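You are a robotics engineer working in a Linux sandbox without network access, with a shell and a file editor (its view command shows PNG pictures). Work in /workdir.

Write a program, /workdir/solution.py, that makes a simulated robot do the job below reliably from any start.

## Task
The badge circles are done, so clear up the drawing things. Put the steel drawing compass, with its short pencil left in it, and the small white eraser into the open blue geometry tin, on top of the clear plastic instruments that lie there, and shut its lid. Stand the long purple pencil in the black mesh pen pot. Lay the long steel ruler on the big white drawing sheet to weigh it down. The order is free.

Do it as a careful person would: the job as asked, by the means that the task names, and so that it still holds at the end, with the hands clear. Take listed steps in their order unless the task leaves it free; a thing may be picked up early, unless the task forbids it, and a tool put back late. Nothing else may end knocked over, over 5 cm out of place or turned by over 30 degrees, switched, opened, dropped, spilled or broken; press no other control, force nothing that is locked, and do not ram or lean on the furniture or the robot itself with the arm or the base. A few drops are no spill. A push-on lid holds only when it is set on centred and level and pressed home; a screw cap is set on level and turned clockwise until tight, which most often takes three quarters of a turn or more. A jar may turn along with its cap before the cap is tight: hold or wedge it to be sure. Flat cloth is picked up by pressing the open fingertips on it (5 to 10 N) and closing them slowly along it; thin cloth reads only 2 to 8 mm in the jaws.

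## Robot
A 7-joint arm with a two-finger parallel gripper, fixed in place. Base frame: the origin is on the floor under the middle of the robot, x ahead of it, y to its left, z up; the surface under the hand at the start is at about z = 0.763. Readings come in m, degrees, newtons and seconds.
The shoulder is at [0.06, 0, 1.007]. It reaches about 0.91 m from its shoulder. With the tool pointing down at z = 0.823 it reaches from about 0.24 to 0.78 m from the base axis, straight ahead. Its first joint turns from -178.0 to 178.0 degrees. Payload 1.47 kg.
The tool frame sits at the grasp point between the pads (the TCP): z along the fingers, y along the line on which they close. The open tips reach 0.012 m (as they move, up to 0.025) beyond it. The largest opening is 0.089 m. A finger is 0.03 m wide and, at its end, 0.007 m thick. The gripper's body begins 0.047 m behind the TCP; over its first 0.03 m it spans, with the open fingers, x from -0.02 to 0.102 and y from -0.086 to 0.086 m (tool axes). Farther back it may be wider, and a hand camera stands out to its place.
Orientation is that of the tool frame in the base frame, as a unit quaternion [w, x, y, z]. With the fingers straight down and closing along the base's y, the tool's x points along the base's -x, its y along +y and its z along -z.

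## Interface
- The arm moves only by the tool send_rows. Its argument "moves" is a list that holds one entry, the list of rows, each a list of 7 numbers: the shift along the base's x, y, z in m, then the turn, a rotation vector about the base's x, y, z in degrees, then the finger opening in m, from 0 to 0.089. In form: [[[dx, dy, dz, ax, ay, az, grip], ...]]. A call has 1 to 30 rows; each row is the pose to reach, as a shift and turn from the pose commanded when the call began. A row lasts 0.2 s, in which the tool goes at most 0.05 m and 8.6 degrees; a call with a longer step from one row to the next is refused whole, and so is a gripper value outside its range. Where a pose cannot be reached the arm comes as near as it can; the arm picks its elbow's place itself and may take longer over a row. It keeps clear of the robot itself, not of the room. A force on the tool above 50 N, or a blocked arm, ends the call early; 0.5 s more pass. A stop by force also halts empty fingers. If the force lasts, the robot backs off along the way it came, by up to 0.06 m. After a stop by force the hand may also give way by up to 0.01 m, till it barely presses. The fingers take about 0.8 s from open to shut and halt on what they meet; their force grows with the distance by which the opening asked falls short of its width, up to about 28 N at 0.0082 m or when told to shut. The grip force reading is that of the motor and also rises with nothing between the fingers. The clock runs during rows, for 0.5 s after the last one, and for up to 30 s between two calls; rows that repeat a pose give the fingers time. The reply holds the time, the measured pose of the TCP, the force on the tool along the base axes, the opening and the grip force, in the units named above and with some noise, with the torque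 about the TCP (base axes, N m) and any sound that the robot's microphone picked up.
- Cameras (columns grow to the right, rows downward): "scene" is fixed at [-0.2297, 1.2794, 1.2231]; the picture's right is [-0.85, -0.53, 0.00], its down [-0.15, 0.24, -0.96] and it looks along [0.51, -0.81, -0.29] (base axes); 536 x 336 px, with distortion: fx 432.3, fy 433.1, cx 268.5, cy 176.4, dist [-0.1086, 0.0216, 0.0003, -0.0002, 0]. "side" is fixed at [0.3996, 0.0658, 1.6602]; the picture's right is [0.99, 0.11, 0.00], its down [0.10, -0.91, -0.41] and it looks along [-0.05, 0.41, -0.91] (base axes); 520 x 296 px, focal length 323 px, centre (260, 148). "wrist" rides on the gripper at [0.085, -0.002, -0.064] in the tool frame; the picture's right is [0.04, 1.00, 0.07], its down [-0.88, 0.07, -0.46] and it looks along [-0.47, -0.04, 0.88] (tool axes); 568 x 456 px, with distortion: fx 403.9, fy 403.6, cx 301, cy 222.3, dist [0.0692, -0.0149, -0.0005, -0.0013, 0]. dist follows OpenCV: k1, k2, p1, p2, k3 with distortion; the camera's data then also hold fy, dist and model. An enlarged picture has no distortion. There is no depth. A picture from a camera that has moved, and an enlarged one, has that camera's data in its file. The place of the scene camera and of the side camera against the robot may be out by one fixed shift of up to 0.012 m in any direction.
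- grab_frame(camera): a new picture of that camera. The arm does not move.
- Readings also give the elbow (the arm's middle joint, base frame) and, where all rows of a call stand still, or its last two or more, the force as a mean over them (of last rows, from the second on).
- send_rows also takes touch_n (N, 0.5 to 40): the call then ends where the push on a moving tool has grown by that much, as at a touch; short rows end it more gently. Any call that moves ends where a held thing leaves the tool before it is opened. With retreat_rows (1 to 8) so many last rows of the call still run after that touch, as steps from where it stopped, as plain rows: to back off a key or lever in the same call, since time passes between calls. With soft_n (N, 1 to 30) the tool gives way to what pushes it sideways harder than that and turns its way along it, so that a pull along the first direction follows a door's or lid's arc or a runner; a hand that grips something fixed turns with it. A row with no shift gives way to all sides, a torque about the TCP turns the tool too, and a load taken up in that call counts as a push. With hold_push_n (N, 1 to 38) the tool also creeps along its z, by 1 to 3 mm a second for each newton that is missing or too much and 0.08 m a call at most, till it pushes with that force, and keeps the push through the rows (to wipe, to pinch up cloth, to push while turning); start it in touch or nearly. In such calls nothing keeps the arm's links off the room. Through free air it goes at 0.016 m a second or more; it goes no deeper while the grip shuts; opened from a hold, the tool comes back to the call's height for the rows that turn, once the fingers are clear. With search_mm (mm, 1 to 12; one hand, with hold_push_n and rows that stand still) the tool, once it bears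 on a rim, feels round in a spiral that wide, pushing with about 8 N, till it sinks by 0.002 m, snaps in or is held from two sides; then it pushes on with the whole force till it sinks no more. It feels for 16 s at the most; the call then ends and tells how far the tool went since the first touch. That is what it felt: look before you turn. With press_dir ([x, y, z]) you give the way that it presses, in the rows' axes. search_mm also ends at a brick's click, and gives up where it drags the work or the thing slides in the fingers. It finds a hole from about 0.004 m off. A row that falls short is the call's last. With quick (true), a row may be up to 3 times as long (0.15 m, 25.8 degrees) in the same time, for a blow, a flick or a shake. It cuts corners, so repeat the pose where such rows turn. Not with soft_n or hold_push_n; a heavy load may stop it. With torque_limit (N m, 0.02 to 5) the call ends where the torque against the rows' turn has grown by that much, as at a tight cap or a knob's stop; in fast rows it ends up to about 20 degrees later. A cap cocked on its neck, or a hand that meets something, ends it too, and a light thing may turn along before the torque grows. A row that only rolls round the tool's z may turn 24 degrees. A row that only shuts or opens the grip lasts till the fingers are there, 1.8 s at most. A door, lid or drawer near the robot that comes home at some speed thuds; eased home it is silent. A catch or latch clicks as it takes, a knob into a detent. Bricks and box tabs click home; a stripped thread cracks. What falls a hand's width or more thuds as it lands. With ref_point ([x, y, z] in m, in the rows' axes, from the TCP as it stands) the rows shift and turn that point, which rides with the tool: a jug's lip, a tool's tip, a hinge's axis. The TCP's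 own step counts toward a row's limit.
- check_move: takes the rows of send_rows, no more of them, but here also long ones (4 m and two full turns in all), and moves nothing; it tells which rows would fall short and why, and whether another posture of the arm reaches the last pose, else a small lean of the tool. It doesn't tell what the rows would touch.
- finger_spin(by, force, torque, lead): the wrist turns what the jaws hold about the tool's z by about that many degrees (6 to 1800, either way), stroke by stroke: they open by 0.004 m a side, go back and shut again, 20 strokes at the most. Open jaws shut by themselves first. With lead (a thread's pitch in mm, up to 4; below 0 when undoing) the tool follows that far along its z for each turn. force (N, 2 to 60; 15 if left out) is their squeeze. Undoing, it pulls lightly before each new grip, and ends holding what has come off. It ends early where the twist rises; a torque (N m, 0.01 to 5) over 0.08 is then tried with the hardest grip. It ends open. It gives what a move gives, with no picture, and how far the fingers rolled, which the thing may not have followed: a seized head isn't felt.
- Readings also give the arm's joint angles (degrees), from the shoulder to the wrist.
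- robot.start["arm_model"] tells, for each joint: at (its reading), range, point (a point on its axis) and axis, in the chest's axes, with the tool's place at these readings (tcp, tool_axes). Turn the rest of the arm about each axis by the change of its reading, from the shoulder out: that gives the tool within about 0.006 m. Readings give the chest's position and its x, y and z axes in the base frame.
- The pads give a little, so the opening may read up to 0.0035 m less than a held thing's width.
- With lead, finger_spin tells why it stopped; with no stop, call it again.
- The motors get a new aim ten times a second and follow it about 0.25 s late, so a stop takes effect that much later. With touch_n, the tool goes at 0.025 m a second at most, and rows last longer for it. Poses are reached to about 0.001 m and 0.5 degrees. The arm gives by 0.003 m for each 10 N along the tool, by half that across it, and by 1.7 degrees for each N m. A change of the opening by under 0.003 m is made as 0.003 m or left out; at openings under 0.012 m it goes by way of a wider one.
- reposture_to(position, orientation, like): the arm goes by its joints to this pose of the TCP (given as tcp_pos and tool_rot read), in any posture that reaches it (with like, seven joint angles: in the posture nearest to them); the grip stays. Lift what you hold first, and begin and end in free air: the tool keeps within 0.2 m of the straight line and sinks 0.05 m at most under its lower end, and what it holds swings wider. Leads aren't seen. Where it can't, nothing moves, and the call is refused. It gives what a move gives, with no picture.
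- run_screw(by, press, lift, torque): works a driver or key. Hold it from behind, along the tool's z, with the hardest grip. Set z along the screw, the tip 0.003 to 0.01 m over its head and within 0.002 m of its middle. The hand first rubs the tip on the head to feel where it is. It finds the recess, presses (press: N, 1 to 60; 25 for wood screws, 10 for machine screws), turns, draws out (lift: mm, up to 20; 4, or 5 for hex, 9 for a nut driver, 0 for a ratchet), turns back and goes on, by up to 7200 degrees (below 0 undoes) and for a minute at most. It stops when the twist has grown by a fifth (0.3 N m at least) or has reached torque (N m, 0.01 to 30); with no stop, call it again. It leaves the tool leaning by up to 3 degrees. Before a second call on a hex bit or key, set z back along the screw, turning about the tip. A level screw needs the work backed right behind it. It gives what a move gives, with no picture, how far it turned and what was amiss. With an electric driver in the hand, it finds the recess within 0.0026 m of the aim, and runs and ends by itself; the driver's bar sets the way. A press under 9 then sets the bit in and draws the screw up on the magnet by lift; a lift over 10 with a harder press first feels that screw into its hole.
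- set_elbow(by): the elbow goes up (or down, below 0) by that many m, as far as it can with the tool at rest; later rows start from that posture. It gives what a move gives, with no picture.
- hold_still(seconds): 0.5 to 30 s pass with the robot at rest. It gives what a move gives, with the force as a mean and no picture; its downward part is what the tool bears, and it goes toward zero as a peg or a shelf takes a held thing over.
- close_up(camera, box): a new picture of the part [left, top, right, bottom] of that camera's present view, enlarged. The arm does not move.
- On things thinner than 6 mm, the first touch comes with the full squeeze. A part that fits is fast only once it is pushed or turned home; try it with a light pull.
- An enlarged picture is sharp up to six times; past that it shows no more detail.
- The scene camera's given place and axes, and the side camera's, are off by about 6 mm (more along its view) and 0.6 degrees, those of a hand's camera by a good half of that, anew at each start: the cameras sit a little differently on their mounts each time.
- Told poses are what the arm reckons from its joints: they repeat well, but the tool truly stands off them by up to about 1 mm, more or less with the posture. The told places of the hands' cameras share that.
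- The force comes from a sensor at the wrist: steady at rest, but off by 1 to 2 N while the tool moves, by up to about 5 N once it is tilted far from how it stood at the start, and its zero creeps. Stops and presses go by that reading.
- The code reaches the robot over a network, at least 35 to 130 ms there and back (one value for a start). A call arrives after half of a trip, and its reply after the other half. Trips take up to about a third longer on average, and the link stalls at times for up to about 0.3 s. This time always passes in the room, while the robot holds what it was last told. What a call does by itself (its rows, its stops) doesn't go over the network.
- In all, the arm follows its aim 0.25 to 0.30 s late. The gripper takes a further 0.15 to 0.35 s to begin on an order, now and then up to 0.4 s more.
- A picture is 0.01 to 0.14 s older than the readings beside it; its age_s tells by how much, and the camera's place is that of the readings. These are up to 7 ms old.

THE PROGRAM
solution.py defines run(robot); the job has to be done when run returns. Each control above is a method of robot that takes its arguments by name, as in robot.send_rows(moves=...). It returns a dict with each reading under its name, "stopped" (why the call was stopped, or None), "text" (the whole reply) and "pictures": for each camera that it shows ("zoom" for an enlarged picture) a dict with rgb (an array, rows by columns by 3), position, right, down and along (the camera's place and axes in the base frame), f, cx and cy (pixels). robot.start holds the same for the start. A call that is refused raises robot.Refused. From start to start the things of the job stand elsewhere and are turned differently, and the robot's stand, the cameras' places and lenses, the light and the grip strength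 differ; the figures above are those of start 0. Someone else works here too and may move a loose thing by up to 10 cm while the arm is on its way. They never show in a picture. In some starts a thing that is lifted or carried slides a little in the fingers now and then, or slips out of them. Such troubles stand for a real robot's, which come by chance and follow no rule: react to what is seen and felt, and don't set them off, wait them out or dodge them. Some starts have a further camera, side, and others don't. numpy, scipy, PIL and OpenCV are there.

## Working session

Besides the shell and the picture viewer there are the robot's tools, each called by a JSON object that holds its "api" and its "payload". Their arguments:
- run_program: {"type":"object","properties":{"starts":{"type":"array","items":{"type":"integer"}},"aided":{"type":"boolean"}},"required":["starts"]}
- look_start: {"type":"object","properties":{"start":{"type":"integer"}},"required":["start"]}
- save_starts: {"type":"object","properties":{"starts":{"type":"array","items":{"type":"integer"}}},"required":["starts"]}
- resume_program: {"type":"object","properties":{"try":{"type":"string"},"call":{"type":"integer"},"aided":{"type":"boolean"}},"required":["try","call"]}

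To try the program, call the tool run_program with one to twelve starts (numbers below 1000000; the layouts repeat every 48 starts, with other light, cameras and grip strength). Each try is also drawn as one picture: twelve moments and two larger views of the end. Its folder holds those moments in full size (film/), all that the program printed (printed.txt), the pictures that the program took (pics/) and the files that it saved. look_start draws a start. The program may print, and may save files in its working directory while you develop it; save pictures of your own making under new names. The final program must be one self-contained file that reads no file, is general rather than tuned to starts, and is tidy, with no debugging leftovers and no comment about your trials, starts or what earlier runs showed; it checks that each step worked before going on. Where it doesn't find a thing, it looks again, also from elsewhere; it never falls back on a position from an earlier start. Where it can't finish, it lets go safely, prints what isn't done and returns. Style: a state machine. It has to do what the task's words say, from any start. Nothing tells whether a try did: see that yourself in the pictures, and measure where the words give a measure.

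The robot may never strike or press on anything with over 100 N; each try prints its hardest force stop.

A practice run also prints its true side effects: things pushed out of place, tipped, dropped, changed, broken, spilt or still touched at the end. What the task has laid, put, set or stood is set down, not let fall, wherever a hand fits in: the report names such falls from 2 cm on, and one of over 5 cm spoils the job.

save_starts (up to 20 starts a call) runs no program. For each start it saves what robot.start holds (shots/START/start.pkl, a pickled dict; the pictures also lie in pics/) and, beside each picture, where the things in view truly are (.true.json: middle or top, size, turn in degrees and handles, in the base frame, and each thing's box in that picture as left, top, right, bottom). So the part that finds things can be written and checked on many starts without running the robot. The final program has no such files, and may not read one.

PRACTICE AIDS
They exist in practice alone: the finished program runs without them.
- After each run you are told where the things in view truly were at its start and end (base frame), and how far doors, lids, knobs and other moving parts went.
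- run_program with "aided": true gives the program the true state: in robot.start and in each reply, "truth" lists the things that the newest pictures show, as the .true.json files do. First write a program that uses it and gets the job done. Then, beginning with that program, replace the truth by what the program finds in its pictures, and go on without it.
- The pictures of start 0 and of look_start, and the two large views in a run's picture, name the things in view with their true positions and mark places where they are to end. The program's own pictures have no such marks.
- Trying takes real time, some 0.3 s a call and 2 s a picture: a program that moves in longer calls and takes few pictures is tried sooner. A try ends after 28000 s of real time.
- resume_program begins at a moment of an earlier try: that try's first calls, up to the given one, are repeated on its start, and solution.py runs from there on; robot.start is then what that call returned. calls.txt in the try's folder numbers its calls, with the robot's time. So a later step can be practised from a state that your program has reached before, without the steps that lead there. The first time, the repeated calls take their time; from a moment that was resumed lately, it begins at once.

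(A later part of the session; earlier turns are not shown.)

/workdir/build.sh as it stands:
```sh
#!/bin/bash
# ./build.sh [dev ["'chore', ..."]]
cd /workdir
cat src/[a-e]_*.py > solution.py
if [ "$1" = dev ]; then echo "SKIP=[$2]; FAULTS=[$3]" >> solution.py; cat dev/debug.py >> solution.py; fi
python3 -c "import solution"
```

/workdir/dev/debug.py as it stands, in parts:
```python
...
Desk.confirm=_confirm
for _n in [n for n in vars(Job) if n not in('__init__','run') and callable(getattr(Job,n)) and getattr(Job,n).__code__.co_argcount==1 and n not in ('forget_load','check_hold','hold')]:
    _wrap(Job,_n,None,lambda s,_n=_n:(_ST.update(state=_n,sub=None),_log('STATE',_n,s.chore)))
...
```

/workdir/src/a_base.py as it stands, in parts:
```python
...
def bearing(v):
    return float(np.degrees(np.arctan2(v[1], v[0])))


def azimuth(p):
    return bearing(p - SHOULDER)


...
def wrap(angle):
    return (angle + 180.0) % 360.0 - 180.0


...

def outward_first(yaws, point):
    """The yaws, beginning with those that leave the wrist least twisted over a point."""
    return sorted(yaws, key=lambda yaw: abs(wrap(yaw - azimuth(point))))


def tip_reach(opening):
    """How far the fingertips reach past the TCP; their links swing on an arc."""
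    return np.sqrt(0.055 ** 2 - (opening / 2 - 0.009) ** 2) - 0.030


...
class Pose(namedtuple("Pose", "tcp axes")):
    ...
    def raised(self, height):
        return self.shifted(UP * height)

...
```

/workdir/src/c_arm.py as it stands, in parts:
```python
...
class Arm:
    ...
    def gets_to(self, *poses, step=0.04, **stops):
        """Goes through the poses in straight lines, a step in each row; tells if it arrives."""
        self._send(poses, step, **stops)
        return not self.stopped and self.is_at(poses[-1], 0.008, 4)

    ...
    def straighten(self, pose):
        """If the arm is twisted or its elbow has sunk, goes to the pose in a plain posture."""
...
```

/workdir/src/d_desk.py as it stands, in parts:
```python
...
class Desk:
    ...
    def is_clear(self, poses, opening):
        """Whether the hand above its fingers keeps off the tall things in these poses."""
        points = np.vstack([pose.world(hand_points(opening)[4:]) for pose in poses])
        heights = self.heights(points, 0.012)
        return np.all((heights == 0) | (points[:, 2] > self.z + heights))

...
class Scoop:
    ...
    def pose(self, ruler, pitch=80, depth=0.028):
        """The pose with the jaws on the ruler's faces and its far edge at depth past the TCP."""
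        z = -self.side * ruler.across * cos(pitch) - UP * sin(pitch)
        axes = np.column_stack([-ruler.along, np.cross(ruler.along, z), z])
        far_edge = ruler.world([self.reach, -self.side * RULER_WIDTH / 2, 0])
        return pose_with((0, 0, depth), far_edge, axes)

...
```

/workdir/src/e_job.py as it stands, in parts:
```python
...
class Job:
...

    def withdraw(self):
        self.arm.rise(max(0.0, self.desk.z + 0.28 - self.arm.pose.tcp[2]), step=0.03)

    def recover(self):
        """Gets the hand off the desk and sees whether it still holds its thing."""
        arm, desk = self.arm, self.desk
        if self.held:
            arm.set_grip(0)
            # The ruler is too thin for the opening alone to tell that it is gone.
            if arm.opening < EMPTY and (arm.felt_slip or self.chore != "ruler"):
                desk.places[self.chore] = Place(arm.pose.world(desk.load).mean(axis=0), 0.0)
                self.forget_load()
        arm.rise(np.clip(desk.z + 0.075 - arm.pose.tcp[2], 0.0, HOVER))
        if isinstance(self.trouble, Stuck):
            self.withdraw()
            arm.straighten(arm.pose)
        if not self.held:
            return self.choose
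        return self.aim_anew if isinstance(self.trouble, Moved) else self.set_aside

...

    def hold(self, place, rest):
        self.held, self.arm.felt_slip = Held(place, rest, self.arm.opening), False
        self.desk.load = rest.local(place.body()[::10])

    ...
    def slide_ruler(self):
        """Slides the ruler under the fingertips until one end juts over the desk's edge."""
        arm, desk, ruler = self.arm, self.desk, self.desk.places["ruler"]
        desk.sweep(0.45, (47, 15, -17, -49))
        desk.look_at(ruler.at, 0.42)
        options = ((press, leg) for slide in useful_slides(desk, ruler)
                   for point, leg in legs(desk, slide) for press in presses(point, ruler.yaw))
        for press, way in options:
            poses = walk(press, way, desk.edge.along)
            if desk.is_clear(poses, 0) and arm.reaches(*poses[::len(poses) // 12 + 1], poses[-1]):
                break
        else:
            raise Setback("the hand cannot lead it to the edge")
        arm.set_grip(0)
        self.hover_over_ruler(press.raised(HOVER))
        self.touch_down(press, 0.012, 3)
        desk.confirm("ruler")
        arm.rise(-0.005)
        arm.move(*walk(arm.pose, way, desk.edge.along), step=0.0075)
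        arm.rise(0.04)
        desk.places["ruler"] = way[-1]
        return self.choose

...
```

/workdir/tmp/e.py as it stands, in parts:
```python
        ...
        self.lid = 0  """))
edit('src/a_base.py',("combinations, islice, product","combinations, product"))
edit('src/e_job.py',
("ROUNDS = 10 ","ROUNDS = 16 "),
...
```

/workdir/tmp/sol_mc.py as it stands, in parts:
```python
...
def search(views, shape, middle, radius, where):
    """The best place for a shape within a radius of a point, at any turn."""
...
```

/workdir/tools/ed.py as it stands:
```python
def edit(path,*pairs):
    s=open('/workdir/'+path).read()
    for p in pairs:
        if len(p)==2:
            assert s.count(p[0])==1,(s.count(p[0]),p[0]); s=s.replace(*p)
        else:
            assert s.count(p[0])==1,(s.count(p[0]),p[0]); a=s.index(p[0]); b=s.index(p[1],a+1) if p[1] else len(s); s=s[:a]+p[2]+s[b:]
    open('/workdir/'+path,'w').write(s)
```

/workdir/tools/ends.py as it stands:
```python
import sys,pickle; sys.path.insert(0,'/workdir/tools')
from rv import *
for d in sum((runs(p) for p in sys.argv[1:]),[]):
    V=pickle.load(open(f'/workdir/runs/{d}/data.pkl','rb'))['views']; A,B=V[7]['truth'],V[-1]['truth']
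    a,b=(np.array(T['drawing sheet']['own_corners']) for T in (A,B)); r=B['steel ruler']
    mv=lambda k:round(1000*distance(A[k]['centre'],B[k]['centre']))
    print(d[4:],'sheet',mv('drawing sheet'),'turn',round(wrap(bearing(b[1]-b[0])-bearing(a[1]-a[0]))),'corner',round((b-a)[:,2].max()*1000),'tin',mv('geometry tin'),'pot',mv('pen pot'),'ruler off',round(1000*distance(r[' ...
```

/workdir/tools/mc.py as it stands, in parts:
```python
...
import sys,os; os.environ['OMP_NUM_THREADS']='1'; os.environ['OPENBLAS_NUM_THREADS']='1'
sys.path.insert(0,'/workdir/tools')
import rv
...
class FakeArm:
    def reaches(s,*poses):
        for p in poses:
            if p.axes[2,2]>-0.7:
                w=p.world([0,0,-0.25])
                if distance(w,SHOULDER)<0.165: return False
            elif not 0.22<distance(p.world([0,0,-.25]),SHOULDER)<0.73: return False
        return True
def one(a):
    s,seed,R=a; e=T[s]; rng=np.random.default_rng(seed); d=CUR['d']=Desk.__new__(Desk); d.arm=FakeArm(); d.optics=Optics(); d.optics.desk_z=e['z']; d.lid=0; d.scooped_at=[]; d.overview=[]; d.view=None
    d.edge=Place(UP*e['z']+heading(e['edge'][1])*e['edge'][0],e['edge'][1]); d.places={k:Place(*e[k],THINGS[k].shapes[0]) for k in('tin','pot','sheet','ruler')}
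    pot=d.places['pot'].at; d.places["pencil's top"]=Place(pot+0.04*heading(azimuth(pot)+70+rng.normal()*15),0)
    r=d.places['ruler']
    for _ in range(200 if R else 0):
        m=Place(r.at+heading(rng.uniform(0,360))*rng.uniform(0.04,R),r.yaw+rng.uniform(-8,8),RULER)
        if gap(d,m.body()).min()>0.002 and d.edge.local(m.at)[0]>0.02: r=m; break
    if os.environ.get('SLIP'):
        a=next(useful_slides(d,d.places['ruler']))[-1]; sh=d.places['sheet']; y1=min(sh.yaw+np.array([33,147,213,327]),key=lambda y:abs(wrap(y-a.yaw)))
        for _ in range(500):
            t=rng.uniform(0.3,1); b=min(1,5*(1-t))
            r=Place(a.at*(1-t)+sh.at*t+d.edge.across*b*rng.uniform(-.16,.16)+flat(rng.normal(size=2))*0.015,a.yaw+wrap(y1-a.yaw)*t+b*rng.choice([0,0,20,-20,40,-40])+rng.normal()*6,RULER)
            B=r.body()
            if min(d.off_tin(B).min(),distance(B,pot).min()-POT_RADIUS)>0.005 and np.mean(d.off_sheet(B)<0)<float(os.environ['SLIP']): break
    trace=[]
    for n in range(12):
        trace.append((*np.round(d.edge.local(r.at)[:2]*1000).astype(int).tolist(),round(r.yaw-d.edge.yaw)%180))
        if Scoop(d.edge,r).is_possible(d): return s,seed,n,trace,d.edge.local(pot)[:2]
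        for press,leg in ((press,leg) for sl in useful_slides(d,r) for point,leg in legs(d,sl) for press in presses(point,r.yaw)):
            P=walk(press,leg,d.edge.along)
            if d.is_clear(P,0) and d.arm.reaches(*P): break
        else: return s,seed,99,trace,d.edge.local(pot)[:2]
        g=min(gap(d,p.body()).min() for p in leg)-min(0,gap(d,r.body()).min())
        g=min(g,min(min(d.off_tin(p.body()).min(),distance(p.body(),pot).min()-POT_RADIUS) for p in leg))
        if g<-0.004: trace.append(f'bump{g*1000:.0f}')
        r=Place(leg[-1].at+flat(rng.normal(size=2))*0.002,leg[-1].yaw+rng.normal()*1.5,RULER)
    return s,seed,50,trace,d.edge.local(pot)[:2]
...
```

```bash
cd /workdir; cp -r src src_bak_052; python3 tools/ends.py '052*'; sed -n '/^\[188 /,/^\[209 /p' runs/052_start315/log.txt | cut -c1-170; for s in 306 309 313; do grep -B2 PRINT runs/052_start$s/log.txt | cut -c1-150; done
```

```text
start306 sheet 0 turn 0 corner 0 tin 1 pot 0 ruler off 11 tilt 0 pencil tilt 54
start307 sheet 1 turn -1 corner 0 tin 1 pot 0 ruler off 15 tilt 0 pencil tilt 55
start308 sheet 2 turn 0 corner 0 tin 1 pot 0 ruler off 17 tilt 0 pencil tilt 57
start309 sheet 0 turn 0 corner 0 tin 2 pot 0 ruler off 15 tilt 0 pencil tilt 55
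start310 sheet 0 turn 0 corner 6 tin 1 pot 0 ruler off 12 tilt 0 pencil tilt 66
start311 sheet 0 turn -1 corner 0 tin 0 pot 1 ruler off 14 tilt 0 pencil tilt 69
start312 sheet 1 turn 0 corner 0 tin 1 pot 0 ruler off 63 tilt 180 pencil tilt 56
start313 sheet 1 turn 0 corner 0 tin 1 pot 0 ruler off 14 tilt 0 pencil tilt 56
start314 sheet 3 turn 1 corner 0 tin 1 pot 0 ruler off 12 tilt 180 pencil tilt 56
start315 sheet 1 turn 0 corner 4 tin 0 pot 0 ruler off 14 tilt 0 pencil tilt 55
start316 sheet 2 turn 0 corner 0 tin 1 pot 0 ruler off 17 tilt 0 pencil tilt 56
start317 sheet 0 turn 0 corner 0 tin 0 pot 0 ruler off 16 tilt 0 pencil tilt 56
[188 349s]    . send_rows 25 3 [0.2167, 0.2798, 0.7912] w 0.0 f [0.3, -0.2, 0.8]   q [30, -8, 32, 159, 9, 28, 68] stopped in row 14: the force on the tool changed by as m
[189 350s]    . send_rows 2  [0.2168, 0.2799, 0.7912] w 0.0 f [0.4, -0.1, 0.3]   q [30, -8, 32, 159, 9, 28, 68]  
[190 350s]  misfit 0 known off 1 tilt 0 yaw to ruler 23
[190 350s]  confirm ruler at [0.2194 0.2769] yaw 143 err 3.9mm -0d score 0.16 seen 0.17 known off 1
[191 351s]    . send_rows 1  [0.2172, 0.2802, 0.791] w 0.0 f [-1.2, -3.6, 13.1]   q [30, -8, 32, 159, 9, 28, 69]  
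[192 358s]    . send_rows 30  [0.1375, 0.3208, 0.7911] w 0.0 f [4.0, -3.3, 13.5]   q [35, -7, 43, 157, 10, 28, 102]  
[193 364s]    . send_rows 30  [0.018, 0.4143, 0.7908] w 0.0 f [3.5, -2.9, 13.5]   q [48, 13, 47, 140, -17, 33, 141]  
[194 371s]    . send_rows 30  [-0.0191, 0.4516, 0.7911] w 0.0 f [1.9, 0.0, 8.0]   q [68, 17, 32, 131, -15, 35, 175]  
[195 374s]    . send_rows 11  [-0.0231, 0.4477, 0.7908] w 0.0 f [3.0, -0.6, 9.3]   q [125, 16, -24, 132, 12, 35, 176]  
[196 376s]    . send_rows 5  [-0.0252, 0.4452, 0.8266] w 0.0 f [0.4, 0.0, 0.3]   q [139, 12, -38, 131, 12, 40, 176]  
[196 376s] STATE choose ruler
[196 376s] STATE look_at_sheet ruler
[197 378s]    . send_rows 30  [-0.022, 0.4491, 0.8304] w 0.0888 f [0.2, 0.2, 0.8]   q [148, 14, -48, 130, 16, 41, 175]  
[197 378s] PRINT ruler: a pose is out of reach
[197 378s] STATE recover ruler
[198 379s]    . send_rows 1  [-0.0218, 0.449, 0.8311] w 0.0888 f [0.3, 0.3, 0.4]   q [148, 14, -48, 130, 16, 42, 175]  
[198 379s] STATE withdraw ruler
[199 380s]    . send_rows 8  [-0.0217, 0.449, 0.8311] w 0.0888 f [0.0, 0.2, 0.4]   q [148, 14, -48, 130, 16, 42, 175]  
[200 384s]    . reposture_to 0  [-0.0219, 0.449, 0.831] w 0.0888 f [0.4, -0.1, 0.2]   q [63, 49, 60, 96, 134, -64, 43]  
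[200 384s] STATE choose ruler
[200 384s] STATE look_at_sheet ruler
[201 391s]    . send_rows 30  [0.0937, 0.5342, 1.0008] w 0.0888 f [0.0, 0.0, 0.8]   q [63, 38, 45, 67, 150, -72, 109]  
[202 396s]    . send_rows 30  [0.2154, 0.5785, 1.0742] w 0.0888 f [0.3, 0.6, 0.5]   q [69, 51, 32, 25, 152, -83, 166]  
[202 396s] PRINT ruler: a pose is out of reach
[202 396s] STATE recover ruler
[203 397s]    . send_rows 1  [0.2151, 0.5785, 1.0744] w 0.0888 f [0.8, 0.3, 0.6]   q [69, 51, 32, 24, 151, -83, 166]  
[203 397s] STATE withdraw ruler
[204 398s]    . send_rows 1  [0.2151, 0.5785, 1.0743] w 0.0888 f [0.7, 0.4, 0.5]   q [69, 51, 32, 24, 151, -83, 166]  
[205 404s]    . reposture_to 0  [0.2152, 0.5789, 1.0741] w 0.0888 f [0.5, 0.6, 0.8]   q [59, 5, 16, 103, -2, 48, -20]  
[205 404s] STATE choose ruler
[205 404s] STATE look_at_sheet ruler
[206 406s]    . send_rows 6  [0.2578, 0.5877, 1.1087] w 0.0888 f [0.8, 0.6, 0.5]   q [58, 7, 14, 97, -2, 48, 1]  
[207 407s]    . send_rows 2  [0.2576, 0.5877, 1.1087] w 0.0888 f [0.8, 0.5, 0.5]   q [58, 7, 14, 97, -2, 48, 1]  
[208 407s]  seek look_at_sheet sheet at [0.2812 0.6587] yaw 140 err 0.3mm 0d score 0.93 seen 1.00
[208 407s] STATE size_up_ruler ruler
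[209 411s]    . send_rows 14  [0.0233, 0.4263, 1.0896] w 0.0888 f [0.9, 0.6, 0.6]   q [72, -33, 19, 135, 16, 49, -12]  
[172 308s]  misfit 224 known off 53 tilt 25 yaw to ruler 90
[172 308s]  confirm ruler at [0.4219 0.1826] yaw 121 err 46.4mm 0d score 0.00 seen 0.56 known off 53
[172 308s] PRINT ruler: the ruler is no longer where it was
[188 326s]  misfit 77 known off 101 tilt 0 yaw to ruler 113
[188 326s]  confirm ruler at [0.2278 0.2664] yaw 126 err 90.7mm -2d score 0.01 seen 0.21 known off 101
[188 326s] PRINT ruler: the ruler is no longer where it was
[35 85s]    . send_rows 2  [0.4973, 0.2455, 0.9406] w 0.0399 f [0.1, 0.4, 0.0]   q [30, 8, 0, 112, 0, 60, 0]  
[36 85s]  confirm tin at [0.5153 0.2545] yaw 117 err 4.5mm -2d score 0.76 seen 0.80 known off 1
[36 85s] PRINT compass: the tin is no longer where it was
```

```bash
cd /workdir; python3 - <<'EOF'
import glob,re,collections
mx=collections.defaultdict(list)
for f in sorted(glob.glob('/workdir/runs/0[45]*/log.txt')):
    st=None; cur={}
    for l in open(f):
        m=re.search(r'STATE (\w+)',l)
        if m: st=m.group(1)
        m=re.search(r' q \[(.*?)\]',l)
        if m: q=eval(m.group(1)); cur[st]=max(cur.get(st,0),abs(q[6]))
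    for k,v in cur.items(): mx[k].append((v,f.split('/')[-2][:3]+f.split('start')[-1][:-8]))
for k,v in mx.items(): print(k,sorted(v)[-6:])
EOF
```

```text
survey [(107, '051301'), (107, '052317'), (108, '041198'), (108, '044242'), (108, '044246'), (108, '052309')]
make_room [(64, '046247'), (68, '046256'), (68, '051304'), (73, '040193'), (73, '044241'), (74, '049289')]
look_in_tin [(24, '041208'), (24, '044218'), (24, '044242'), (24, '049274'), (25, '044226'), (25, '049271')]
pick_compass [(54, '051301'), (55, '044240'), (56, '040192'), (56, '042213'), (56, '047261'), (56, '052309')]
lay_in_tin [(93, '049274'), (94, '044226'), (96, '040192'), (96, '044240'), (99, '051298'), (102, '040171')]
pick_eraser [(76, '040197'), (76, '047268'), (76, '052316'), (77, '044224'), (77, '049272'), (79, '049293')]
look_at_lid [(30, '041199'), (30, '044242'), (30, '047268'), (30, '052316'), (31, '047266'), (37, '040170')]
shut_lid [(78, '044241'), (78, '049289'), (80, '040193'), (80, '041208'), (80, '046256'), (81, '051304')]
look_in_pot [(30, '051300'), (31, '040193'), (31, '041200'), (31, '043219'), (33, '044226'), (33, '049274')]
pick_pencil [(116, '040192'), (116, '041208'), (116, '046256'), (125, '043216'), (125, '047264'), (126, '052312')]
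stand_pencil [(76, '042212'), (78, '044226'), (80, '049275'), (99, '043216'), (99, '052312'), (100, '047264')]
look_at_sheet [(20, '042210'), (20, '047260'), (24, '047270'), (29, '049290'), (175, '046252'), (175, '052315')]
size_up_ruler [(17, '049291'), (17, '052315'), (18, '042210'), (20, '041198'), (20, '046250'), (21, '043218')]
slide_ruler [(119, '041201'), (129, '043217'), (175, '047267'), (176, '043219'), (176, '046252'), (176, '052315')]
pick_ruler [(91, '040171'), (92, '052309'), (109, '047259'), (111, '052307'), (119, '043211'), (152, '042210')]
recover [(80, '041199'), (82, '042210'), (82, '044241'), (134, '047270'), (175, '046252'), (175, '052315')]
lay_ruler [(136, '044242'), (136, '047261'), (141, '044240'), (144, '047260'), (149, '049290'), (150, '047270')]
withdraw [(3, '040197'), (3, '041207'), (15, '041198'), (17, '042210'), (174, '046252'), (175, '052315')]
aim_anew [(1, '041199'), (12, '042210')]
set_aside [(118, '042210')]
put_down_here [(121, '042210')]
flatten_ruler [(3, '046247'), (4, '045241'), (6, '051301'), (6, '052312'), (9, '051302')]
```

```bash
cd /workdir; cat > /tmp/e1.py <<'EOF'
import sys; sys.path.insert(0,'/workdir/tools')
from ed import edit
edit('src/a_base.py',
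("def outward_first(yaws, point):", "def tip_reach(", '''def wrist_twist(yaw, point):
    """How far the wrist is twisted over a point with the camera towards yaw."""
    return abs(wrap(yaw - azimuth(point)))


def outward_first(yaws, point):
    return sorted(yaws, key=lambda yaw: wrist_twist(yaw, point))


'''))
edit('src/e_job.py',
("            if desk.is_clear(poses, 0) and arm.reaches(*poses[::len(poses) // 12 + 1], poses[-1]):\n",
 "            if (all(wrist_twist(bearing(pose.axes[:, 0]), pose.tcp) < 130 for pose in poses)\n                    and desk.is_clear(poses, 0)\n                    and arm.reaches(*poses[::len(poses) // 12 + 1], poses[-1])):\n"),
("    def withdraw(self):", "    def recover(self):", '''    def withdraw(self):
        self.arm.gets_to(self.pose_aloft(), step=0.03)

'''),
("            arm.straighten(arm.pose)\n", "            arm.straighten(self.pose_aloft())\n"),
("    def hold(self, place, rest):", '''    def pose_aloft(self):
        return self.arm.pose.raised(max(0.0, self.desk.z + 0.28 - self.arm.pose.tcp[2]))

    def hold(self, place, rest):'''))
edit('dev/debug.py',("'check_hold','hold')","'check_hold','hold','pose_aloft')"))
edit('tools/mc.py',("if d.is_clear(P,0) and d.arm","if all(wrist_twist(bearing(p.axes[:,0]),p.tcp)<130 for p in P) and d.is_clear(P,0) and d.arm"))
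EOF
python3 /tmp/e1.py && ./build.sh dev; echo ok
```

```text
ok
```

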